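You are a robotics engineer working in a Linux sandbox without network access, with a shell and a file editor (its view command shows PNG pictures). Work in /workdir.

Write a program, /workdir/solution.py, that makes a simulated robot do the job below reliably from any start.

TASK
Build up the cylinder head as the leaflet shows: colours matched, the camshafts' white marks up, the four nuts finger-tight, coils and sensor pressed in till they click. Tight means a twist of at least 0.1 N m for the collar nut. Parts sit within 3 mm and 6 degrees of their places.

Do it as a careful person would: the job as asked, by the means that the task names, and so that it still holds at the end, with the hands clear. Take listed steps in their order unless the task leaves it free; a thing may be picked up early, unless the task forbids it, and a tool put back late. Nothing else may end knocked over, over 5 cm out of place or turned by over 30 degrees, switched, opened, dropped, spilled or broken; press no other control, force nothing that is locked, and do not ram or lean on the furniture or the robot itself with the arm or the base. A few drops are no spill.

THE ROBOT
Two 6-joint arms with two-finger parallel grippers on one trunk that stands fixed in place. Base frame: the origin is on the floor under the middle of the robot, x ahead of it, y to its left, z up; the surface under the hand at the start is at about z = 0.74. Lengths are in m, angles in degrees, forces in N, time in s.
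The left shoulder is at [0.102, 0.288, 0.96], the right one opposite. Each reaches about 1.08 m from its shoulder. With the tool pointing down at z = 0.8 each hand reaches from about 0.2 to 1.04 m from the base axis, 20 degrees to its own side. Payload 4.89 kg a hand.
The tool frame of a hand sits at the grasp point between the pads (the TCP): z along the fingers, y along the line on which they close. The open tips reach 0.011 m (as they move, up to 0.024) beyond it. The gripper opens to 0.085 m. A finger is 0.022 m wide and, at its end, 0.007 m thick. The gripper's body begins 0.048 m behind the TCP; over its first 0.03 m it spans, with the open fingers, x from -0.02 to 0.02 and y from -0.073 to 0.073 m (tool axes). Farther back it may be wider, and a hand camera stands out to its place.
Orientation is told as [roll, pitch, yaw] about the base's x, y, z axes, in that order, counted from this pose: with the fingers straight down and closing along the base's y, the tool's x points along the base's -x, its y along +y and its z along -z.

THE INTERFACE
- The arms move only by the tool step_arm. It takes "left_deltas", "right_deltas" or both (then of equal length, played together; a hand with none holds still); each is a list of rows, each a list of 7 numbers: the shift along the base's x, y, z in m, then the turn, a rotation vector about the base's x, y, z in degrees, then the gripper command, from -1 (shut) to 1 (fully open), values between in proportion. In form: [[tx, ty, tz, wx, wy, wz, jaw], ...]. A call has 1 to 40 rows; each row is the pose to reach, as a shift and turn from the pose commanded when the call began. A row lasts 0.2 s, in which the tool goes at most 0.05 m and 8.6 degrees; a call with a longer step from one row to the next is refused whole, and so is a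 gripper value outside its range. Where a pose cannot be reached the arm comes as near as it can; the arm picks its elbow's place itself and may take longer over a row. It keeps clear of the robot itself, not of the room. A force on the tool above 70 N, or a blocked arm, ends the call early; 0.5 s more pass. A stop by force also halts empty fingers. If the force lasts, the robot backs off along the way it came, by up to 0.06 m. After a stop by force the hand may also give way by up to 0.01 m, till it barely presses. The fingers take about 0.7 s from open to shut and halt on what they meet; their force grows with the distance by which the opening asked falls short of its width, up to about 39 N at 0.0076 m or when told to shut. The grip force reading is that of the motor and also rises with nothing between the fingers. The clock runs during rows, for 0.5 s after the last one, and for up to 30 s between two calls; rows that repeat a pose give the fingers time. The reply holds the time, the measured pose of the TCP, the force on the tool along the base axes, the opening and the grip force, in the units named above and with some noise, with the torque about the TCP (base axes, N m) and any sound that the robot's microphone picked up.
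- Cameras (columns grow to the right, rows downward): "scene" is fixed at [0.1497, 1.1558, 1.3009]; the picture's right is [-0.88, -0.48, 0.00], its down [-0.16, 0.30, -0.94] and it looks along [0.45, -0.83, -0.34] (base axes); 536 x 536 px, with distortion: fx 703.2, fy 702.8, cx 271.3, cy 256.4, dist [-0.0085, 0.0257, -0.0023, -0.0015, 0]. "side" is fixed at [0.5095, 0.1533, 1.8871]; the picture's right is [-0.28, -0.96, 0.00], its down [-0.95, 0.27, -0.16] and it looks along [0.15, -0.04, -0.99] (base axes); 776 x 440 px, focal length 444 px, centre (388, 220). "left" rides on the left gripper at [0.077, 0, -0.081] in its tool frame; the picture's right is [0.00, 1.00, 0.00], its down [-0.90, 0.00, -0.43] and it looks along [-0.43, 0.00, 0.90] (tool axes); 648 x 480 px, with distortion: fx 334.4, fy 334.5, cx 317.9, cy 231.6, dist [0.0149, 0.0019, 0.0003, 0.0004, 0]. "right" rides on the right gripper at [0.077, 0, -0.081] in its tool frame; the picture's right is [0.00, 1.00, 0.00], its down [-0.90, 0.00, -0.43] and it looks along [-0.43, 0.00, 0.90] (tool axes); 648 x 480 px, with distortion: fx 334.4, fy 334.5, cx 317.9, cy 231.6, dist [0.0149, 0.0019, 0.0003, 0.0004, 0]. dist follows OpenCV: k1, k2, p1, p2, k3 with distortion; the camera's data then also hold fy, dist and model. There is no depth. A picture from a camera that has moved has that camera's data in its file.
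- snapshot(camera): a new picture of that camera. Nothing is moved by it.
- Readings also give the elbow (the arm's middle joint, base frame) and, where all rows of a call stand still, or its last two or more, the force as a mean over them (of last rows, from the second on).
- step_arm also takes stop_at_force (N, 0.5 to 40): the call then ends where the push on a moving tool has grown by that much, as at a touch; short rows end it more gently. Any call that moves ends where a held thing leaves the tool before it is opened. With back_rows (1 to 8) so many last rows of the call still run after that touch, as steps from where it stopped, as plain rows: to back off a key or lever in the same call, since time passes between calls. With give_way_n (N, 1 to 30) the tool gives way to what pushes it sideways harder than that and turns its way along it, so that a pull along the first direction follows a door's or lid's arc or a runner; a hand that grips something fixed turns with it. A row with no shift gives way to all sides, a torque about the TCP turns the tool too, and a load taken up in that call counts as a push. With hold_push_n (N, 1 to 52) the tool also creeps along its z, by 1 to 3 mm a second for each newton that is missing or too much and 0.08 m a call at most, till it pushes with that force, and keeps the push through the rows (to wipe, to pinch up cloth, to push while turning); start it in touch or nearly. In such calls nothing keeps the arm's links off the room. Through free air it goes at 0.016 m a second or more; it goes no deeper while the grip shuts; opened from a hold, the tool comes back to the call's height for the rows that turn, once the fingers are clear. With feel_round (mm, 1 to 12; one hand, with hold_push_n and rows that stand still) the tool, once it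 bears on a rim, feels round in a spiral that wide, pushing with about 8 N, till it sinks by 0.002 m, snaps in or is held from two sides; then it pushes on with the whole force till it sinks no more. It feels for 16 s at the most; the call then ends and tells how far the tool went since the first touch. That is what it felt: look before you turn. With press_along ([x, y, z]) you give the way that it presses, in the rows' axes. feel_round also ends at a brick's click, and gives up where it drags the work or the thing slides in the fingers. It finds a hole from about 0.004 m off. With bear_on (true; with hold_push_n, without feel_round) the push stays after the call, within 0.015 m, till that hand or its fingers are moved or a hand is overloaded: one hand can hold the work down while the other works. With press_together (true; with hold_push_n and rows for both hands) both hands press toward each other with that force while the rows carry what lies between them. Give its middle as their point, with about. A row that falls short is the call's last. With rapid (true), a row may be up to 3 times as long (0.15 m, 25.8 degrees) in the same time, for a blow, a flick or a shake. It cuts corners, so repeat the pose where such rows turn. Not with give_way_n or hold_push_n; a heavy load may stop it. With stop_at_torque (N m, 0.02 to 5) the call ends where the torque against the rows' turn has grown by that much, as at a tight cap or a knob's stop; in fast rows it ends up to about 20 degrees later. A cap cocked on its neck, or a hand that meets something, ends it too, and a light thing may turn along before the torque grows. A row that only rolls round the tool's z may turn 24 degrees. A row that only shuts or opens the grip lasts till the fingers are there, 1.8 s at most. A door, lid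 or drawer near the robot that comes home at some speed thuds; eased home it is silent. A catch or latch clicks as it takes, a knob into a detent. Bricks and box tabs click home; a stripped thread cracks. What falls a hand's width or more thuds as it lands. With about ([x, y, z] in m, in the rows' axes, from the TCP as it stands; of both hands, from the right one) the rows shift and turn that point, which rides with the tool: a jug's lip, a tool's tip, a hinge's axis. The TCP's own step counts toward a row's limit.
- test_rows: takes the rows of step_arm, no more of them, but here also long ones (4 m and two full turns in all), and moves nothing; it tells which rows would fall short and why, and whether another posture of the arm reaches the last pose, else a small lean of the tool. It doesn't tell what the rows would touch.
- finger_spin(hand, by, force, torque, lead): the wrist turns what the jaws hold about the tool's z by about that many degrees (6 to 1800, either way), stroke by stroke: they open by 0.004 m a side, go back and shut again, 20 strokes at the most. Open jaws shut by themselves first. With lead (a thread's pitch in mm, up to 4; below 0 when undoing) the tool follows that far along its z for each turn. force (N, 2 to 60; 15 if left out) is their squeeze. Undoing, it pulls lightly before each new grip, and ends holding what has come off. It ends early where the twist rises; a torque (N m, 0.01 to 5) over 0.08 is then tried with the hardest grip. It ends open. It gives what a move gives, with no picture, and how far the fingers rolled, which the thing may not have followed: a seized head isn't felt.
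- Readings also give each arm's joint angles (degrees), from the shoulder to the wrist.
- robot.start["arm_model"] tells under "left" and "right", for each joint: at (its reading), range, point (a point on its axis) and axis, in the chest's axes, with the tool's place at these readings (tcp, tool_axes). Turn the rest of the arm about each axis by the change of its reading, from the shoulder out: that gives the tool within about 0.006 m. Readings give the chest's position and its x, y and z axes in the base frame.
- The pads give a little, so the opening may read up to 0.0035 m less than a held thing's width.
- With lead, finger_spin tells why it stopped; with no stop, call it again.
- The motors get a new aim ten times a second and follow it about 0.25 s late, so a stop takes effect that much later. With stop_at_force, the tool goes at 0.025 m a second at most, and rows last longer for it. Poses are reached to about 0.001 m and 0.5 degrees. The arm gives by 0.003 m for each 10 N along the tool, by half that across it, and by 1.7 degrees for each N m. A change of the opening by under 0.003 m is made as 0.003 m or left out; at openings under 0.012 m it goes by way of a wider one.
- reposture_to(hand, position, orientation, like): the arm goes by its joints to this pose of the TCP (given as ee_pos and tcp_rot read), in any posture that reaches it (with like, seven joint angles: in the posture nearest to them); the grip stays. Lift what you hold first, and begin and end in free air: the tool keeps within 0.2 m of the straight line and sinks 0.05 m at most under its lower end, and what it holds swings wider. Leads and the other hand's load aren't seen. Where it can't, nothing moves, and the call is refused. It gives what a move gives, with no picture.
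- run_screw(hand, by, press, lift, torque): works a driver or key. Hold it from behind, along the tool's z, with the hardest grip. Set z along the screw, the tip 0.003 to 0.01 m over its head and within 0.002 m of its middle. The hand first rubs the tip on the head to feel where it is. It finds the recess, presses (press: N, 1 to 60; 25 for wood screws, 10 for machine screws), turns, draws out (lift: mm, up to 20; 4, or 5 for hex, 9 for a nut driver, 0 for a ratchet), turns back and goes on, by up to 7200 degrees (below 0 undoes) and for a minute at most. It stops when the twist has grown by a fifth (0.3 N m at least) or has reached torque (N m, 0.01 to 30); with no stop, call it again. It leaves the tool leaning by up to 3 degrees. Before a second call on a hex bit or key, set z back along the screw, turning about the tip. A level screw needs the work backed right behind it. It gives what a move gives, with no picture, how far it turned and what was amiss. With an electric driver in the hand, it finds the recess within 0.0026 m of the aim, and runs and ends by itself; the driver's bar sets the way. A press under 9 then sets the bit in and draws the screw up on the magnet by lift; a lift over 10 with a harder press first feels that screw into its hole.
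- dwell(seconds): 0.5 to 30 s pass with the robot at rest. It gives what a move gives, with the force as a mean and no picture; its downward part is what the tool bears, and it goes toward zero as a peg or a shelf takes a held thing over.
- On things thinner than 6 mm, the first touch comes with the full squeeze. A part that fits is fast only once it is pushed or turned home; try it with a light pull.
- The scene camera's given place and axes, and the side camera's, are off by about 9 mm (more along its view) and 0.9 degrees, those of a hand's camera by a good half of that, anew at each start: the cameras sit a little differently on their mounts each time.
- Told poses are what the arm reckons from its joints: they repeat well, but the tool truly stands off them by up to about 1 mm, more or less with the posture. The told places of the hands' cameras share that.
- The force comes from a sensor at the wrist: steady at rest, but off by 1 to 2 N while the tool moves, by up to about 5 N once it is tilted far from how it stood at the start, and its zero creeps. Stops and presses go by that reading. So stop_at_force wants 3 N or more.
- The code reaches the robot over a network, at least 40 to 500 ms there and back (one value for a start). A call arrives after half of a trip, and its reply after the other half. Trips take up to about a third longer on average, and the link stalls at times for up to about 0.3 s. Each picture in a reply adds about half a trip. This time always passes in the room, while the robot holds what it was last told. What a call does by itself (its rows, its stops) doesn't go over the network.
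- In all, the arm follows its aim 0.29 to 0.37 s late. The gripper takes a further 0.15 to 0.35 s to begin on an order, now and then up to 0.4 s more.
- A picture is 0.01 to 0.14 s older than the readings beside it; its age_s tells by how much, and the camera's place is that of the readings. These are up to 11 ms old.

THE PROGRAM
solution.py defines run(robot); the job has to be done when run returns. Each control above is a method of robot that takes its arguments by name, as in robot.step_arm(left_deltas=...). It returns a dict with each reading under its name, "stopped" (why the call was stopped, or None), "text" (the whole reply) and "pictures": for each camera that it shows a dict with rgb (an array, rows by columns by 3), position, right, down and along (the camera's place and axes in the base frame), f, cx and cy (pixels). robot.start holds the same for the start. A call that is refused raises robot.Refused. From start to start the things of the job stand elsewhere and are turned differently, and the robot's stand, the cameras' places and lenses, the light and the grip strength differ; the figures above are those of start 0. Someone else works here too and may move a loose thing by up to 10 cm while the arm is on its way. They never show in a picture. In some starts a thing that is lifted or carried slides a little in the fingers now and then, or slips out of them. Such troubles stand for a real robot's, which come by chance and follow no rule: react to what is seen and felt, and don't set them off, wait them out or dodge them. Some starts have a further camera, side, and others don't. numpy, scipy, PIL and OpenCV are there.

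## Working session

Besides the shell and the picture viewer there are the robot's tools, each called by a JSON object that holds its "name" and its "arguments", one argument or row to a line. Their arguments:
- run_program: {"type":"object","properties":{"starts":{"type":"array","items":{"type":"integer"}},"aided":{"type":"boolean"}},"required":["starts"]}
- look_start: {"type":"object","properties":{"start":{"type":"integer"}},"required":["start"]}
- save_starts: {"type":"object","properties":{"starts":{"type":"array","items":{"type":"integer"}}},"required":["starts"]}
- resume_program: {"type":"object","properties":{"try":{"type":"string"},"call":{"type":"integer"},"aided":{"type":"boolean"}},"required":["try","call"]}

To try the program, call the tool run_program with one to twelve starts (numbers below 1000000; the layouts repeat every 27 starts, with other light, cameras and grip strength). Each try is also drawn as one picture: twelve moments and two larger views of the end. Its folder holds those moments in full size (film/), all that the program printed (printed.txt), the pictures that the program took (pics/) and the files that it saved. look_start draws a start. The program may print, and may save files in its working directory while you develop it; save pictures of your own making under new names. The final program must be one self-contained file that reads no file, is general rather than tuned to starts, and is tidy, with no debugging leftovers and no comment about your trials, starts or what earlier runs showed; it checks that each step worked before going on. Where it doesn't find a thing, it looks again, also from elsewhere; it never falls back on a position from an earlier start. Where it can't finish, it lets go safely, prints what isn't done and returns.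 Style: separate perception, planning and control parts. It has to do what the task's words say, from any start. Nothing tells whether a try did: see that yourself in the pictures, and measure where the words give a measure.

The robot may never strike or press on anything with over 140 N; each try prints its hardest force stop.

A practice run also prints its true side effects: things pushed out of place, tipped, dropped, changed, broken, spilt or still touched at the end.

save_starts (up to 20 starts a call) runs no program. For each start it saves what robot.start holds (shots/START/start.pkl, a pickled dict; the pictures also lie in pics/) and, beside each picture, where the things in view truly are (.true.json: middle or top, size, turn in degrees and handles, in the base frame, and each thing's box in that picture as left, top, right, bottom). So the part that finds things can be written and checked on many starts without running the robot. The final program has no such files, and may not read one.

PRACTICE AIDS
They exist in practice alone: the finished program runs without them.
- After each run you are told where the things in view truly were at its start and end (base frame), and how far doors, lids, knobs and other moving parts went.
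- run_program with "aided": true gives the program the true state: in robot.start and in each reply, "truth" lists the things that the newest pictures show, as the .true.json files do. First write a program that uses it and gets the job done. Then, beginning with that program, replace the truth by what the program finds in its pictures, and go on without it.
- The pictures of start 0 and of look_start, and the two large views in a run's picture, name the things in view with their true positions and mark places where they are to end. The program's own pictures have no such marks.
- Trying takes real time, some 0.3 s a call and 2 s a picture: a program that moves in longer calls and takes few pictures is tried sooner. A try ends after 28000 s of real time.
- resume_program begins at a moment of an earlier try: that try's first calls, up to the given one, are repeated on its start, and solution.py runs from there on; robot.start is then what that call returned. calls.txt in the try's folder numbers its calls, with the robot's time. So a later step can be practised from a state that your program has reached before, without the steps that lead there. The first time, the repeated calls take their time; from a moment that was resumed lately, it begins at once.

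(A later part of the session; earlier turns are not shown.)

{"name": "run_program", "arguments": {
  "starts": [1,2,3,4,7,8,13,14,15,16,17,25]
}}

```text
start 1: the program ran to its end; ended at 91 s after 42 calls; force stops 0; side effects: none; picture: runs/006_start1/film.png
truly, at the start (base frame, m): red-dot tappet middle [0.542, 0.276, 0.752], turned -25.0 degrees; red-dot tappet middle [0.61, 0.111, 0.752], turned -70.0 degrees; red-dot tappet middle [0.584, 0.052, 0.752], turned -17.0 degrees; red-dot tappet middle [0.536, -0.08, 0.752], turned -82.0 degrees; red-band camshaft middle [0.857, 0.05, 0.759], turned -83.0 degrees; blue-dot tappet middle [0.649, 0.198, 0.752], turned 85.0 degrees; blue-dot tappet middle [0.546, 0.175, 0.752], turned 150.0 degrees; blue-dot tappet middle [0.585, -0.014, 0.752], turned -172.0 degrees; blue-dot tappet middle [0.521, 0.022, 0.752], turned -6.0 degrees; blue-band camshaft middle [0.789, 0.338, 0.764], turned 3.0 degrees; bearing bridge middle [0.795, -0.195, 0.75], turned 125.0 degrees; bearing bridge middle [0.59, -0.277, 0.75], turned -5.0 degrees; collar nut middle [0.665, -0.137, 0.747], turned 38.0 degrees; collar nut middle [0.642, -0.371, 0.747], turned 47.0 degrees; collar nut middle [0.881, -0.095, 0.747], turned 162.0 degrees; collar nut middle [0.686, -0.178, 0.747], turned -119.0 degrees
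truly, at the end (base frame, m): red-dot tappet middle [0.542, 0.276, 0.752], turned -25.0 degrees; red-dot tappet middle [0.61, 0.111, 0.752], turned -70.0 degrees; red-dot tappet middle [0.584, 0.052, 0.752], turned -17.0 degrees; red-dot tappet middle [0.536, -0.08, 0.752], turned -82.0 degrees; red-band camshaft middle [0.857, 0.05, 0.759], turned -83.0 degrees; blue-dot tappet middle [0.649, 0.198, 0.752], turned 85.0 degrees; blue-dot tappet middle [0.546, 0.175, 0.752], turned 150.0 degrees; blue-dot tappet middle [0.585, -0.014, 0.752], turned -172.0 degrees; blue-dot tappet middle [0.521, 0.022, 0.752], turned -6.0 degrees; blue-band camshaft middle [0.789, 0.338, 0.764], turned 3.0 degrees; bearing bridge middle [0.795, -0.195, 0.75], turned 125.0 degrees; bearing bridge middle [0.59, -0.277, 0.75], turned -5.0 degrees; collar nut middle [0.665, -0.137, 0.747], turned 38.0 degrees; collar nut middle [0.642, -0.371, 0.747], turned 47.0 degrees; collar nut middle [0.881, -0.095, 0.747], turned 162.0 degrees; collar nut middle [0.686, -0.178, 0.747], turned -119.0 degrees

start 2: the program ran to its end; ended at 84 s after 41 calls; force stops 0; side effects: none; picture: runs/006_start2/film.png
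truly, at the start (base frame, m): red-dot tappet middle [0.591, 0.15, 0.752], turned -64.0 degrees; red-dot tappet middle [0.605, 0.372, 0.752], turned 95.0 degrees; red-dot tappet middle [0.581, 0.063, 0.752], turned -126.0 degrees; red-dot tappet middle [0.598, 0.286, 0.752], turned 43.0 degrees; red-band camshaft middle [0.809, 0.263, 0.771], turned -89.0 degrees; blue-dot tappet middle [0.688, 0.268, 0.752], turned -22.0 degrees; blue-dot tappet middle [1.057, 0.239, 0.752], turned 59.0 degrees; blue-dot tappet middle [0.651, 0.041, 0.752], turned 5.0 degrees; blue-dot tappet middle [0.701, 0.129, 0.752], turned 38.0 degrees; blue-band camshaft middle [0.881, 0.263, 0.771], turned -89.0 degrees; bearing bridge middle [0.929, -0.185, 0.75], turned 165.0 degrees; bearing bridge middle [0.613, -0.091, 0.75], turned 128.0 degrees; collar nut middle [0.775, -0.24, 0.747], turned -31.0 degrees; collar nut middle [0.842, -0.237, 0.747], turned -179.0 degrees; collar nut middle [0.742, -0.429, 0.747], turned -39.0 degrees; collar nut middle [0.686, -0.479, 0.747], turned 129.0 degrees
truly, at the end (base frame, m): red-dot tappet middle [0.591, 0.15, 0.752], turned -64.0 degrees; red-dot tappet middle [0.605, 0.372, 0.752], turned 95.0 degrees; red-dot tappet middle [0.581, 0.063, 0.752], turned -126.0 degrees; red-dot tappet middle [0.598, 0.286, 0.752], turned 43.0 degrees; red-band camshaft middle [0.809, 0.263, 0.771], turned -89.0 degrees; blue-dot tappet middle [0.688, 0.268, 0.752], turned -22.0 degrees; blue-dot tappet middle [1.057, 0.239, 0.752], turned 59.0 degrees; blue-dot tappet middle [0.651, 0.041, 0.752], turned 5.0 degrees; blue-dot tappet middle [0.701, 0.129, 0.752], turned 38.0 degrees; blue-band camshaft middle [0.881, 0.263, 0.771], turned -89.0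 degrees; bearing bridge middle [0.929, -0.185, 0.75], turned 165.0 degrees; bearing bridge middle [0.613, -0.091, 0.75], turned 128.0 degrees; collar nut middle [0.775, -0.24, 0.747], turned -31.0 degrees; collar nut middle [0.842, -0.237, 0.747], turned -179.0 degrees; collar nut middle [0.742, -0.429, 0.747], turned -39.0 degrees; collar nut middle [0.686, -0.479, 0.747], turned 129.0 degrees

start 3: the program ran to its end; ended at 109 s after 43 calls; force stops 0; side effects: none; picture: runs/006_start3/film.png
truly, at the start (base frame, m): red-dot tappet middle [0.639, 0.031, 0.752], turned -12.0 degrees; red-dot tappet middle [0.639, -0.167, 0.752], turned 157.0 degrees; red-dot tappet middle [0.65, 0.213, 0.752], turned 119.0 degrees; red-dot tappet middle [0.643, 0.09, 0.752], turned 91.0 degrees; red-band camshaft middle [0.79, 0.134, 0.771], turned -102.0 degrees; blue-dot tappet middle [0.683, 0.16, 0.752], turned -89.0 degrees; blue-dot tappet middle [0.962, 0.182, 0.752], turned -160.0 degrees; blue-dot tappet middle [0.594, 0.082, 0.752], turned -22.0 degrees; blue-dot tappet middle [0.58, -0.081, 0.752], turned 50.0 degrees; blue-band camshaft middle [0.86, 0.119, 0.771], turned -102.0 degrees; bearing bridge middle [0.938, -0.138, 0.75], turned 176.0 degrees; bearing bridge middle [0.849, -0.289, 0.75], turned 90.0 degrees; collar nut middle [0.65, -0.115, 0.747], turned 100.0 degrees; collar nut middle [0.65, -0.498, 0.747], turned -64.0 degrees; collar nut middle [0.589, -0.483, 0.747], turned -38.0 degrees; collar nut middle [0.671, -0.3, 0.747], turned 122.0 degrees
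truly, at the end (base frame, m): red-dot tappet middle [0.639, 0.031, 0.752], turned -12.0 degrees; red-dot tappet middle [0.639, -0.167, 0.752], turned 157.0 degrees; red-dot tappet middle [0.65, 0.213, 0.752], turned 119.0 degrees; red-dot tappet middle [0.643, 0.09, 0.752], turned 91.0 degrees; red-band camshaft middle [0.79, 0.134, 0.771], turned -102.0 degrees; blue-dot tappet middle [0.683, 0.16, 0.752], turned -89.0 degrees; blue-dot tappet middle [0.962, 0.182, 0.752], turned -160.0 degrees; blue-dot tappet middle [0.594, 0.082, 0.752], turned -22.0 degrees; blue-dot tappet middle [0.58, -0.081, 0.752], turned 50.0 degrees; blue-band camshaft middle [0.86, 0.119, 0.771], turned -102.0 degrees; bearing bridge middle [0.938, -0.138, 0.75], turned 176.0 degrees; bearing bridge middle [0.849, -0.289, 0.75], turned 90.0 degrees; collar nut middle [0.65, -0.115, 0.747], turned 100.0 degrees; collar nut middle [0.65, -0.498, 0.747], turned -64.0 degrees; collar nut middle [0.589, -0.483, 0.747], turned -38.0 degrees; collar nut middle [0.671, -0.3, 0.747], turned 122.0 degrees

start 4: the program ran to its end; ended at 94 s after 42 calls; force stops 0; side effects: none; picture: runs/006_start4/film.png
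truly, at the start (base frame, m): red-dot tappet middle [0.76, 0.087, 0.752], turned -107.0 degrees; red-dot tappet middle [0.662, 0.041, 0.752], turned -46.0 degrees; red-dot tappet middle [0.796, -0.237, 0.752], turned 75.0 degrees; red-dot tappet middle [0.922, -0.017, 0.752], turned 170.0 degrees; red-band camshaft middle [0.851, 0.18, 0.771], turned -96.0 degrees; blue-dot tappet middle [0.75, 0.183, 0.752], turned -132.0 degrees; blue-dot tappet middle [1.032, 0.171, 0.752], turned 66.0 degrees; blue-dot tappet middle [0.658, 0.22, 0.752], turned 25.0 degrees; blue-dot tappet middle [0.651, 0.147, 0.752], turned -104.0 degrees; blue-band camshaft middle [0.923, 0.172, 0.771], turned -96.0 degrees; bearing bridge middle [0.902, -0.235, 0.75], turned 172.0 degrees; bearing bridge middle [1.018, -0.219, 0.75], turned 151.0 degrees; collar nut middle [0.634, -0.174, 0.747], turned -14.0 degrees; collar nut middle [0.627, -0.063, 0.747], turned -93.0 degrees; collar nut middle [0.777, -0.46, 0.747], turned 29.0 degrees; collar nut middle [0.719, -0.492, 0.747], turned -115.0 degrees
truly, at the end (base frame, m): red-dot tappet middle [0.76, 0.087, 0.752], turned -107.0 degrees; red-dot tappet middle [0.662, 0.041, 0.752], turned -46.0 degrees; red-dot tappet middle [0.796, -0.237, 0.752], turned 75.0 degrees; red-dot tappet middle [0.922, -0.017, 0.752], turned 170.0 degrees; red-band camshaft middle [0.851, 0.18, 0.771], turned -96.0 degrees; blue-dot tappet middle [0.75, 0.183, 0.752], turned -132.0 degrees; blue-dot tappet middle [1.032, 0.171, 0.752], turned 66.0 degrees; blue-dot tappet middle [0.658, 0.22, 0.752], turned 25.0 degrees; blue-dot tappet middle [0.651, 0.147, 0.752], turned -104.0 degrees; blue-band camshaft middle [0.923, 0.172, 0.771], turned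 -96.0 degrees; bearing bridge middle [0.902, -0.235, 0.75], turned 172.0 degrees; bearing bridge middle [1.018, -0.219, 0.75], turned 151.0 degrees; collar nut middle [0.634, -0.174, 0.747], turned -14.0 degrees; collar nut middle [0.627, -0.063, 0.747], turned -93.0 degrees; collar nut middle [0.777, -0.46, 0.747], turned 29.0 degrees; collar nut middle [0.719, -0.492, 0.747], turned -115.0 degrees

start 7: the program ran to its end; ended at 100 s after 42 calls; force stops 0; side effects: none; picture: runs/006_start7/film.png
truly, at the start (base frame, m): red-dot tappet middle [0.59, 0.007, 0.752], turned -151.0 degrees; red-dot tappet middle [0.592, 0.105, 0.752], turned 127.0 degrees; red-dot tappet middle [0.975, 0.016, 0.752], turned 129.0 degrees; red-dot tappet middle [0.613, 0.29, 0.752], turned -55.0 degrees; red-band camshaft middle [0.78, 0.179, 0.771], turned -77.0 degrees; blue-dot tappet middle [0.666, 0.077, 0.752], turned 112.0 degrees; blue-dot tappet middle [0.62, 0.232, 0.752], turned 126.0 degrees; blue-dot tappet middle [0.921, -0.02, 0.752], turned 28.0 degrees; blue-dot tappet middle [0.647, 0.157, 0.752], turned -79.0 degrees; blue-band camshaft middle [0.851, 0.195, 0.771], turned -77.0 degrees; bearing bridge middle [0.641, -0.401, 0.75], turned 158.0 degrees; bearing bridge middle [0.922, -0.142, 0.75], turned -81.0 degrees; collar nut middle [0.602, -0.058, 0.747], turned -38.0 degrees; collar nut middle [0.826, -0.494, 0.747], turned 123.0 degrees; collar nut middle [1.036, -0.433, 0.747], turned -73.0 degrees; collar nut middle [0.804, -0.278, 0.747], turned -29.0 degrees
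truly, at the end (base frame, m): red-dot tappet middle [0.59, 0.007, 0.752], turned -151.0 degrees; red-dot tappet middle [0.592, 0.105, 0.752], turned 127.0 degrees; red-dot tappet middle [0.975, 0.016, 0.752], turned 129.0 degrees; red-dot tappet middle [0.613, 0.29, 0.752], turned -55.0 degrees; red-band camshaft middle [0.78, 0.179, 0.771], turned -77.0 degrees; blue-dot tappet middle [0.666, 0.077, 0.752], turned 112.0 degrees; blue-dot tappet middle [0.62, 0.232, 0.752], turned 126.0 degrees; blue-dot tappet middle [0.921, -0.02, 0.752], turned 28.0 degrees; blue-dot tappet middle [0.647, 0.157, 0.752], turned -79.0 degrees; blue-band camshaft middle [0.851, 0.195, 0.771], turned -77.0 degrees; bearing bridge middle [0.641, -0.401, 0.75], turned 158.0 degrees; bearing bridge middle [0.922, -0.142, 0.75], turned -81.0 degrees; collar nut middle [0.602, -0.058, 0.747], turned -38.0 degrees; collar nut middle [0.826, -0.494, 0.747], turned 123.0 degrees; collar nut middle [1.036, -0.433, 0.747], turned -73.0 degrees; collar nut middle [0.804, -0.278, 0.747], turned -29.0 degrees

start 8: the program ran to its end; ended at 109 s after 42 calls; force stops 0; side effects: none; picture: runs/006_start8/film.png
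truly, at the start (base frame, m): red-dot tappet middle [0.67, 0.284, 0.752], turned 86.0 degrees; red-dot tappet middle [0.573, -0.092, 0.752], turned 176.0 degrees; red-dot tappet middle [0.594, 0.036, 0.752], turned -135.0 degrees; red-dot tappet middle [0.594, 0.253, 0.752], turned 70.0 degrees; red-band camshaft middle [0.779, 0.242, 0.771], turned -91.0 degrees; blue-dot tappet middle [0.659, 0.111, 0.752], turned -69.0 degrees; blue-dot tappet middle [0.949, 0.107, 0.752], turned 131.0 degrees; blue-dot tappet middle [0.701, 0.216, 0.752], turned -130.0 degrees; blue-dot tappet middle [0.626, -0.043, 0.752], turned -51.0 degrees; blue-band camshaft middle [0.942, 0.272, 0.759], turned 88.0 degrees; bearing bridge middle [0.648, -0.152, 0.75], turned -19.0 degrees; bearing bridge middle [0.945, -0.117, 0.75], turned 117.0 degrees; collar nut middle [0.923, 0.029, 0.747], turned 179.0 degrees; collar nut middle [0.761, -0.28, 0.747], turned -163.0 degrees; collar nut middle [0.613, -0.278, 0.747], turned -126.0 degrees; collar nut middle [0.584, -0.212, 0.747], turned -33.0 degrees
truly, at the end (base frame, m): red-dot tappet middle [0.67, 0.284, 0.752], turned 86.0 degrees; red-dot tappet middle [0.573, -0.092, 0.752], turned 176.0 degrees; red-dot tappet middle [0.594, 0.036, 0.752], turned -135.0 degrees; red-dot tappet middle [0.594, 0.253, 0.752], turned 70.0 degrees; red-band camshaft middle [0.779, 0.242, 0.771], turned -91.0 degrees; blue-dot tappet middle [0.659, 0.111, 0.752], turned -69.0 degrees; blue-dot tappet middle [0.949, 0.107, 0.752], turned 131.0 degrees; blue-dot tappet middle [0.701, 0.216, 0.752], turned -130.0 degrees; blue-dot tappet middle [0.626, -0.043, 0.752], turned -51.0 degrees; blue-band camshaft middle [0.942, 0.272, 0.759],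 turned 88.0 degrees; bearing bridge middle [0.648, -0.152, 0.75], turned -19.0 degrees; bearing bridge middle [0.945, -0.117, 0.75], turned 117.0 degrees; collar nut middle [0.923, 0.029, 0.747], turned 179.0 degrees; collar nut middle [0.761, -0.28, 0.747], turned -163.0 degrees; collar nut middle [0.613, -0.278, 0.747], turned -126.0 degrees; collar nut middle [0.584, -0.212, 0.747], turned -33.0 degrees

start 13: the program ran to its end; ended at 97 s after 42 calls; force stops 0; side effects: none; picture: runs/006_start13/film.png
truly, at the start (base frame, m): red-dot tappet middle [0.617, 0.249, 0.752], turned 73.0 degrees; red-dot tappet middle [0.52, 0.267, 0.752], turned -56.0 degrees; red-dot tappet middle [0.524, 0.105, 0.752], turned 33.0 degrees; red-dot tappet middle [0.814, -0.072, 0.752], turned -117.0 degrees; red-band camshaft middle [0.746, 0.282, 0.771], turned -108.0 degrees; blue-dot tappet middle [0.618, 0.388, 0.752], turned -170.0 degrees; blue-dot tappet middle [0.586, 0.14, 0.752], turned 50.0 degrees; blue-dot tappet middle [0.549, 0.204, 0.752], turned -53.0 degrees; blue-dot tappet middle [0.589, 0.08, 0.752], turned 159.0 degrees; blue-band camshaft middle [0.865, 0.242, 0.759], turned -104.0 degrees; bearing bridge middle [0.875, -0.028, 0.75], turned 171.0 degrees; bearing bridge middle [0.573, -0.046, 0.75], turned -141.0 degrees; collar nut middle [0.69, -0.362, 0.747], turned -58.0 degrees; collar nut middle [0.652, -0.127, 0.747], turned -100.0 degrees; collar nut middle [0.622, -0.204, 0.747], turned 100.0 degrees; collar nut middle [0.886, -0.265, 0.747], turned 92.0 degrees
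truly, at the end (base frame, m): red-dot tappet middle [0.617, 0.249, 0.752], turned 73.0 degrees; red-dot tappet middle [0.52, 0.267, 0.752], turned -56.0 degrees; red-dot tappet middle [0.524, 0.105, 0.752], turned 33.0 degrees; red-dot tappet middle [0.814, -0.072, 0.752], turned -117.0 degrees; red-band camshaft middle [0.746, 0.282, 0.771], turned -108.0 degrees; blue-dot tappet middle [0.618, 0.388, 0.752], turned -170.0 degrees; blue-dot tappet middle [0.586, 0.14, 0.752], turned 50.0 degrees; blue-dot tappet middle [0.549, 0.204, 0.752], turned -53.0 degrees; blue-dot tappet middle [0.589, 0.08, 0.752], turned 159.0 degrees; blue-band camshaft middle [0.865, 0.242, 0.759], turned -104.0 degrees; bearing bridge middle [0.875, -0.028, 0.75], turned 171.0 degrees; bearing bridge middle [0.573, -0.046, 0.75], turned -141.0 degrees; collar nut middle [0.69, -0.362, 0.747], turned -58.0 degrees; collar nut middle [0.652, -0.127, 0.747], turned -100.0 degrees; collar nut middle [0.622, -0.204, 0.747], turned 100.0 degrees; collar nut middle [0.886, -0.265, 0.747], turned 92.0 degrees

start 14: the program ran to its end; ended at 105 s after 42 calls; force stops 0; side effects: none; picture: runs/006_start14/film.png
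truly, at the start (base frame, m): red-dot tappet middle [0.611, 0.288, 0.752], turned -168.0 degrees; red-dot tappet middle [0.699, 0.405, 0.752], turned -15.0 degrees; red-dot tappet middle [0.669, 0.361, 0.752], turned -97.0 degrees; red-dot tappet middle [0.782, -0.151, 0.752], turned 98.0 degrees; red-band camshaft middle [0.834, 0.284, 0.771], turned -86.0 degrees; blue-dot tappet middle [0.72, 0.292, 0.752], turned -49.0 degrees; blue-dot tappet middle [0.676, 0.085, 0.752], turned -18.0 degrees; blue-dot tappet middle [0.666, 0.154, 0.752], turned 79.0 degrees; blue-dot tappet middle [0.719, 0.188, 0.752], turned -43.0 degrees; blue-band camshaft middle [0.987, 0.24, 0.759], turned 80.0 degrees; bearing bridge middle [0.927, -0.102, 0.75], turned 104.0 degrees; bearing bridge middle [0.878, -0.207, 0.75], turned -81.0 degrees; collar nut middle [0.721, -0.239, 0.747], turned -28.0 degrees; collar nut middle [0.682, -0.254, 0.747], turned 20.0 degrees; collar nut middle [0.698, -0.049, 0.747], turned 132.0 degrees; collar nut middle [1.112, -0.323, 0.747], turned 71.0 degrees
truly, at the end (base frame, m): red-dot tappet middle [0.611, 0.288, 0.752], turned -168.0 degrees; red-dot tappet middle [0.699, 0.405, 0.752], turned -15.0 degrees; red-dot tappet middle [0.669, 0.361, 0.752], turned -97.0 degrees; red-dot tappet middle [0.782, -0.151, 0.752], turned 98.0 degrees; red-band camshaft middle [0.834, 0.284, 0.771], turned -86.0 degrees; blue-dot tappet middle [0.72, 0.292, 0.752], turned -49.0 degrees; blue-dot tappet middle [0.676, 0.085, 0.752], turned -18.0 degrees; blue-dot tappet middle [0.666, 0.154, 0.752], turned 79.0 degrees; blue-dot tappet middle [0.719, 0.188, 0.752], turned -43.0 degrees; blue-band camshaft middle [0.987, 0.24, 0.759], turned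 80.0 degrees; bearing bridge middle [0.927, -0.102, 0.75], turned 104.0 degrees; bearing bridge middle [0.878, -0.207, 0.75], turned -81.0 degrees; collar nut middle [0.721, -0.239, 0.747], turned -28.0 degrees; collar nut middle [0.682, -0.254, 0.747], turned 20.0 degrees; collar nut middle [0.698, -0.049, 0.747], turned 132.0 degrees; collar nut middle [1.112, -0.323, 0.747], turned 71.0 degrees

start 15: the program ran to its end; ended at 113 s after 42 calls; force stops 0; side effects: none; picture: runs/006_start15/film.png
truly, at the start (base frame, m): red-dot tappet middle [0.645, 0.299, 0.752], turned 101.0 degrees; red-dot tappet middle [0.705, 0.147, 0.752], turned -136.0 degrees; red-dot tappet middle [0.616, 0.15, 0.752], turned -60.0 degrees; red-dot tappet middle [0.695, -0.033, 0.752], turned -172.0 degrees; red-band camshaft middle [0.745, 0.308, 0.759], turned 81.0 degrees; blue-dot tappet middle [0.66, 0.223, 0.752], turned -90.0 degrees; blue-dot tappet middle [0.639, 0.367, 0.752], turned 144.0 degrees; blue-dot tappet middle [1.005, 0.338, 0.752], turned 11.0 degrees; blue-dot tappet middle [0.681, 0.088, 0.752], turned 147.0 degrees; blue-band camshaft middle [0.926, 0.292, 0.771], turned -90.0 degrees; bearing bridge middle [0.951, 0.005, 0.75], turned -16.0 degrees; bearing bridge middle [0.663, -0.178, 0.75], turned 13.0 degrees; collar nut middle [0.72, -0.092, 0.747], turned 45.0 degrees; collar nut middle [0.632, -0.013, 0.747], turned 131.0 degrees; collar nut middle [0.737, -0.333, 0.747], turned 121.0 degrees; collar nut middle [0.862, -0.304, 0.747], turned -9.0 degrees
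truly, at the end (base frame, m): red-dot tappet middle [0.645, 0.299, 0.752], turned 101.0 degrees; red-dot tappet middle [0.705, 0.147, 0.752], turned -136.0 degrees; red-dot tappet middle [0.616, 0.15, 0.752], turned -60.0 degrees; red-dot tappet middle [0.695, -0.033, 0.752], turned -172.0 degrees; red-band camshaft middle [0.745, 0.308, 0.759], turned 81.0 degrees; blue-dot tappet middle [0.66, 0.223, 0.752], turned -90.0 degrees; blue-dot tappet middle [0.639, 0.367, 0.752], turned 144.0 degrees; blue-dot tappet middle [1.005, 0.338, 0.752], turned 11.0 degrees; blue-dot tappet middle [0.681, 0.088, 0.752], turned 147.0 degrees; blue-band camshaft middle [0.926, 0.292, 0.771], turned -90.0 degrees; bearing bridge middle [0.951, 0.005, 0.75], turned -16.0 degrees; bearing bridge middle [0.663, -0.178, 0.75], turned 13.0 degrees; collar nut middle [0.72, -0.092, 0.747], turned 45.0 degrees; collar nut middle [0.632, -0.013, 0.747], turned 131.0 degrees; collar nut middle [0.737, -0.333, 0.747], turned 121.0 degrees; collar nut middle [0.862, -0.304, 0.747], turned -9.0 degrees

start 16: the program ran to its end; ended at 90 s after 42 calls; force stops 0; side effects: none; picture: runs/006_start16/film.png
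truly, at the start (base frame, m): red-dot tappet middle [0.573, 0.107, 0.752], turned 75.0 degrees; red-dot tappet middle [0.63, 0.179, 0.752], turned -104.0 degrees; red-dot tappet middle [0.54, 0.205, 0.752], turned -50.0 degrees; red-dot tappet middle [0.62, -0.136, 0.752], turned -66.0 degrees; red-band camshaft middle [0.584, 0.454, 0.759], turned -131.0 degrees; blue-dot tappet middle [0.555, 0.299, 0.752], turned 159.0 degrees; blue-dot tappet middle [0.952, 0.12, 0.752], turned -42.0 degrees; blue-dot tappet middle [0.844, 0.106, 0.752], turned -76.0 degrees; blue-dot tappet middle [0.553, -0.075, 0.752], turned 140.0 degrees; blue-band camshaft middle [0.817, 0.304, 0.771], turned -99.0 degrees; bearing bridge middle [0.673, -0.195, 0.75], turned -97.0 degrees; bearing bridge middle [0.818, -0.382, 0.75], turned 101.0 degrees; collar nut middle [0.841, 0.042, 0.747], turned 130.0 degrees; collar nut middle [0.545, -0.23, 0.747], turned 91.0 degrees; collar nut middle [0.895, -0.177, 0.747], turned 20.0 degrees; collar nut middle [0.605, -0.051, 0.747], turned 112.0 degrees
truly, at the end (base frame, m): red-dot tappet middle [0.573, 0.107, 0.752], turned 75.0 degrees; red-dot tappet middle [0.63, 0.179, 0.752], turned -104.0 degrees; red-dot tappet middle [0.54, 0.205, 0.752], turned -50.0 degrees; red-dot tappet middle [0.62, -0.136, 0.752], turned -66.0 degrees; red-band camshaft middle [0.584, 0.454, 0.759], turned -131.0 degrees; blue-dot tappet middle [0.555, 0.299, 0.752], turned 159.0 degrees; blue-dot tappet middle [0.952, 0.12, 0.752], turned -42.0 degrees; blue-dot tappet middle [0.844, 0.106, 0.752], turned -76.0 degrees; blue-dot tappet middle [0.553, -0.075, 0.752], turned 140.0 degrees; blue-band camshaft middle [0.817, 0.304, 0.771], turned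 -99.0 degrees; bearing bridge middle [0.673, -0.195, 0.75], turned -97.0 degrees; bearing bridge middle [0.818, -0.382, 0.75], turned 101.0 degrees; collar nut middle [0.841, 0.042, 0.747], turned 130.0 degrees; collar nut middle [0.545, -0.23, 0.747], turned 91.0 degrees; collar nut middle [0.895, -0.177, 0.747], turned 20.0 degrees; collar nut middle [0.605, -0.051, 0.747], turned 112.0 degrees

start 17: the program ran to its end; ended at 93 s after 42 calls; force stops 0; side effects: none; picture: runs/006_start17/film.png
truly, at the start (base frame, m): red-dot tappet middle [0.432, 0.04, 0.752], turned 175.0 degrees; red-dot tappet middle [0.322, -0.084, 0.752], turned 158.0 degrees; red-dot tappet middle [0.326, -0.233, 0.752], turned 49.0 degrees; red-dot tappet middle [0.33, 0.053, 0.752], turned 80.0 degrees; red-band camshaft middle [0.504, 0.042, 0.771], turned -90.0 degrees; blue-dot tappet middle [0.371, -0.002, 0.752], turned -90.0 degrees; blue-dot tappet middle [0.699, 0.03, 0.752], turned -78.0 degrees; blue-dot tappet middle [0.309, 0.112, 0.752], turned -77.0 degrees; blue-dot tappet middle [0.383, 0.179, 0.752], turned -63.0 degrees; blue-band camshaft middle [0.576, 0.042, 0.771], turned -90.0 degrees; bearing bridge middle [0.434, -0.435, 0.75], turned 74.0 degrees; bearing bridge middle [0.468, -0.64, 0.75], turned -117.0 degrees; collar nut middle [0.352, -0.666, 0.747], turned -88.0 degrees; collar nut middle [0.31, -0.513, 0.747], turned 48.0 degrees; collar nut middle [0.643, -0.301, 0.747], turned -152.0 degrees; collar nut middle [0.472, -0.364, 0.747], turned 166.0 degrees
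truly, at the end (base frame, m): red-dot tappet middle [0.432, 0.04, 0.752], turned 175.0 degrees; red-dot tappet middle [0.322, -0.084, 0.752], turned 158.0 degrees; red-dot tappet middle [0.326, -0.233, 0.752], turned 49.0 degrees; red-dot tappet middle [0.33, 0.053, 0.752], turned 80.0 degrees; red-band camshaft middle [0.504, 0.042, 0.771], turned -90.0 degrees; blue-dot tappet middle [0.371, -0.002, 0.752], turned -90.0 degrees; blue-dot tappet middle [0.699, 0.03, 0.752], turned -78.0 degrees; blue-dot tappet middle [0.309, 0.112, 0.752], turned -77.0 degrees; blue-dot tappet middle [0.383, 0.179, 0.752], turned -63.0 degrees; blue-band camshaft middle [0.576, 0.042, 0.771], turned -90.0 degrees; bearing bridge middle [0.434, -0.435, 0.75], turned 74.0 degrees; bearing bridge middle [0.468, -0.64, 0.75], turned -117.0 degrees; collar nut middle [0.352, -0.666, 0.747], turned -88.0 degrees; collar nut middle [0.31, -0.513, 0.747], turned 48.0 degrees; collar nut middle [0.643, -0.301, 0.747], turned -152.0 degrees; collar nut middle [0.472, -0.364, 0.747], turned 166.0 degrees

start 25: the program ran to its end; ended at 85 s after 42 calls; force stops 0; side effects: none; picture: runs/006_start25/film.png
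truly, at the start (base frame, m): red-dot tappet middle [0.611, 0.01, 0.752], turned -36.0 degrees; red-dot tappet middle [0.656, 0.06, 0.752], turned 140.0 degrees; red-dot tappet middle [0.707, -0.034, 0.752], turned -9.0 degrees; red-dot tappet middle [0.996, 0.019, 0.752], turned 13.0 degrees; red-band camshaft middle [1.006, 0.194, 0.759], turned 84.0 degrees; blue-dot tappet middle [0.729, 0.316, 0.752], turned 109.0 degrees; blue-dot tappet middle [0.663, 0.157, 0.752], turned 100.0 degrees; blue-dot tappet middle [0.617, 0.291, 0.752], turned 151.0 degrees; blue-dot tappet middle [0.615, -0.138, 0.752], turned 37.0 degrees; blue-band camshaft middle [0.805, 0.39, 0.758], turned 171.0 degrees; bearing bridge middle [0.865, -0.205, 0.75], turned -90.0 degrees; bearing bridge middle [0.737, -0.24, 0.75], turned 1.0 degrees; collar nut middle [0.655, -0.42, 0.747], turned -153.0 degrees; collar nut middle [0.667, -0.17, 0.747], turned -80.0 degrees; collar nut middle [0.604, -0.217, 0.747], turned 136.0 degrees; collar nut middle [0.963, -0.261, 0.747], turned -162.0 degrees
truly, at the end (base frame, m): red-dot tappet middle [0.611, 0.01, 0.752], turned -36.0 degrees; red-dot tappet middle [0.656, 0.06, 0.752], turned 140.0 degrees; red-dot tappet middle [0.707, -0.034, 0.752], turned -9.0 degrees; red-dot tappet middle [0.996, 0.019, 0.752], turned 13.0 degrees; red-band camshaft middle [1.006, 0.194, 0.759], turned 84.0 degrees; blue-dot tappet middle [0.729, 0.316, 0.752], turned 109.0 degrees; blue-dot tappet middle [0.663, 0.157, 0.752], turned 100.0 degrees; blue-dot tappet middle [0.617, 0.291, 0.752], turned 151.0 degrees; blue-dot tappet middle [0.615, -0.138, 0.752], turned 37.0 degrees; blue-band camshaft middle [0.805, 0.39, 0.758], turned 171.0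 degrees; bearing bridge middle [0.865, -0.205, 0.75], turned -90.0 degrees; bearing bridge middle [0.737, -0.24, 0.75], turned 1.0 degrees; collar nut middle [0.655, -0.42, 0.747], turned -153.0 degrees; collar nut middle [0.667, -0.17, 0.747], turned -80.0 degrees; collar nut middle [0.604, -0.217, 0.747], turned 136.0 degrees; collar nut middle [0.963, -0.261, 0.747], turned -162.0 degrees
```

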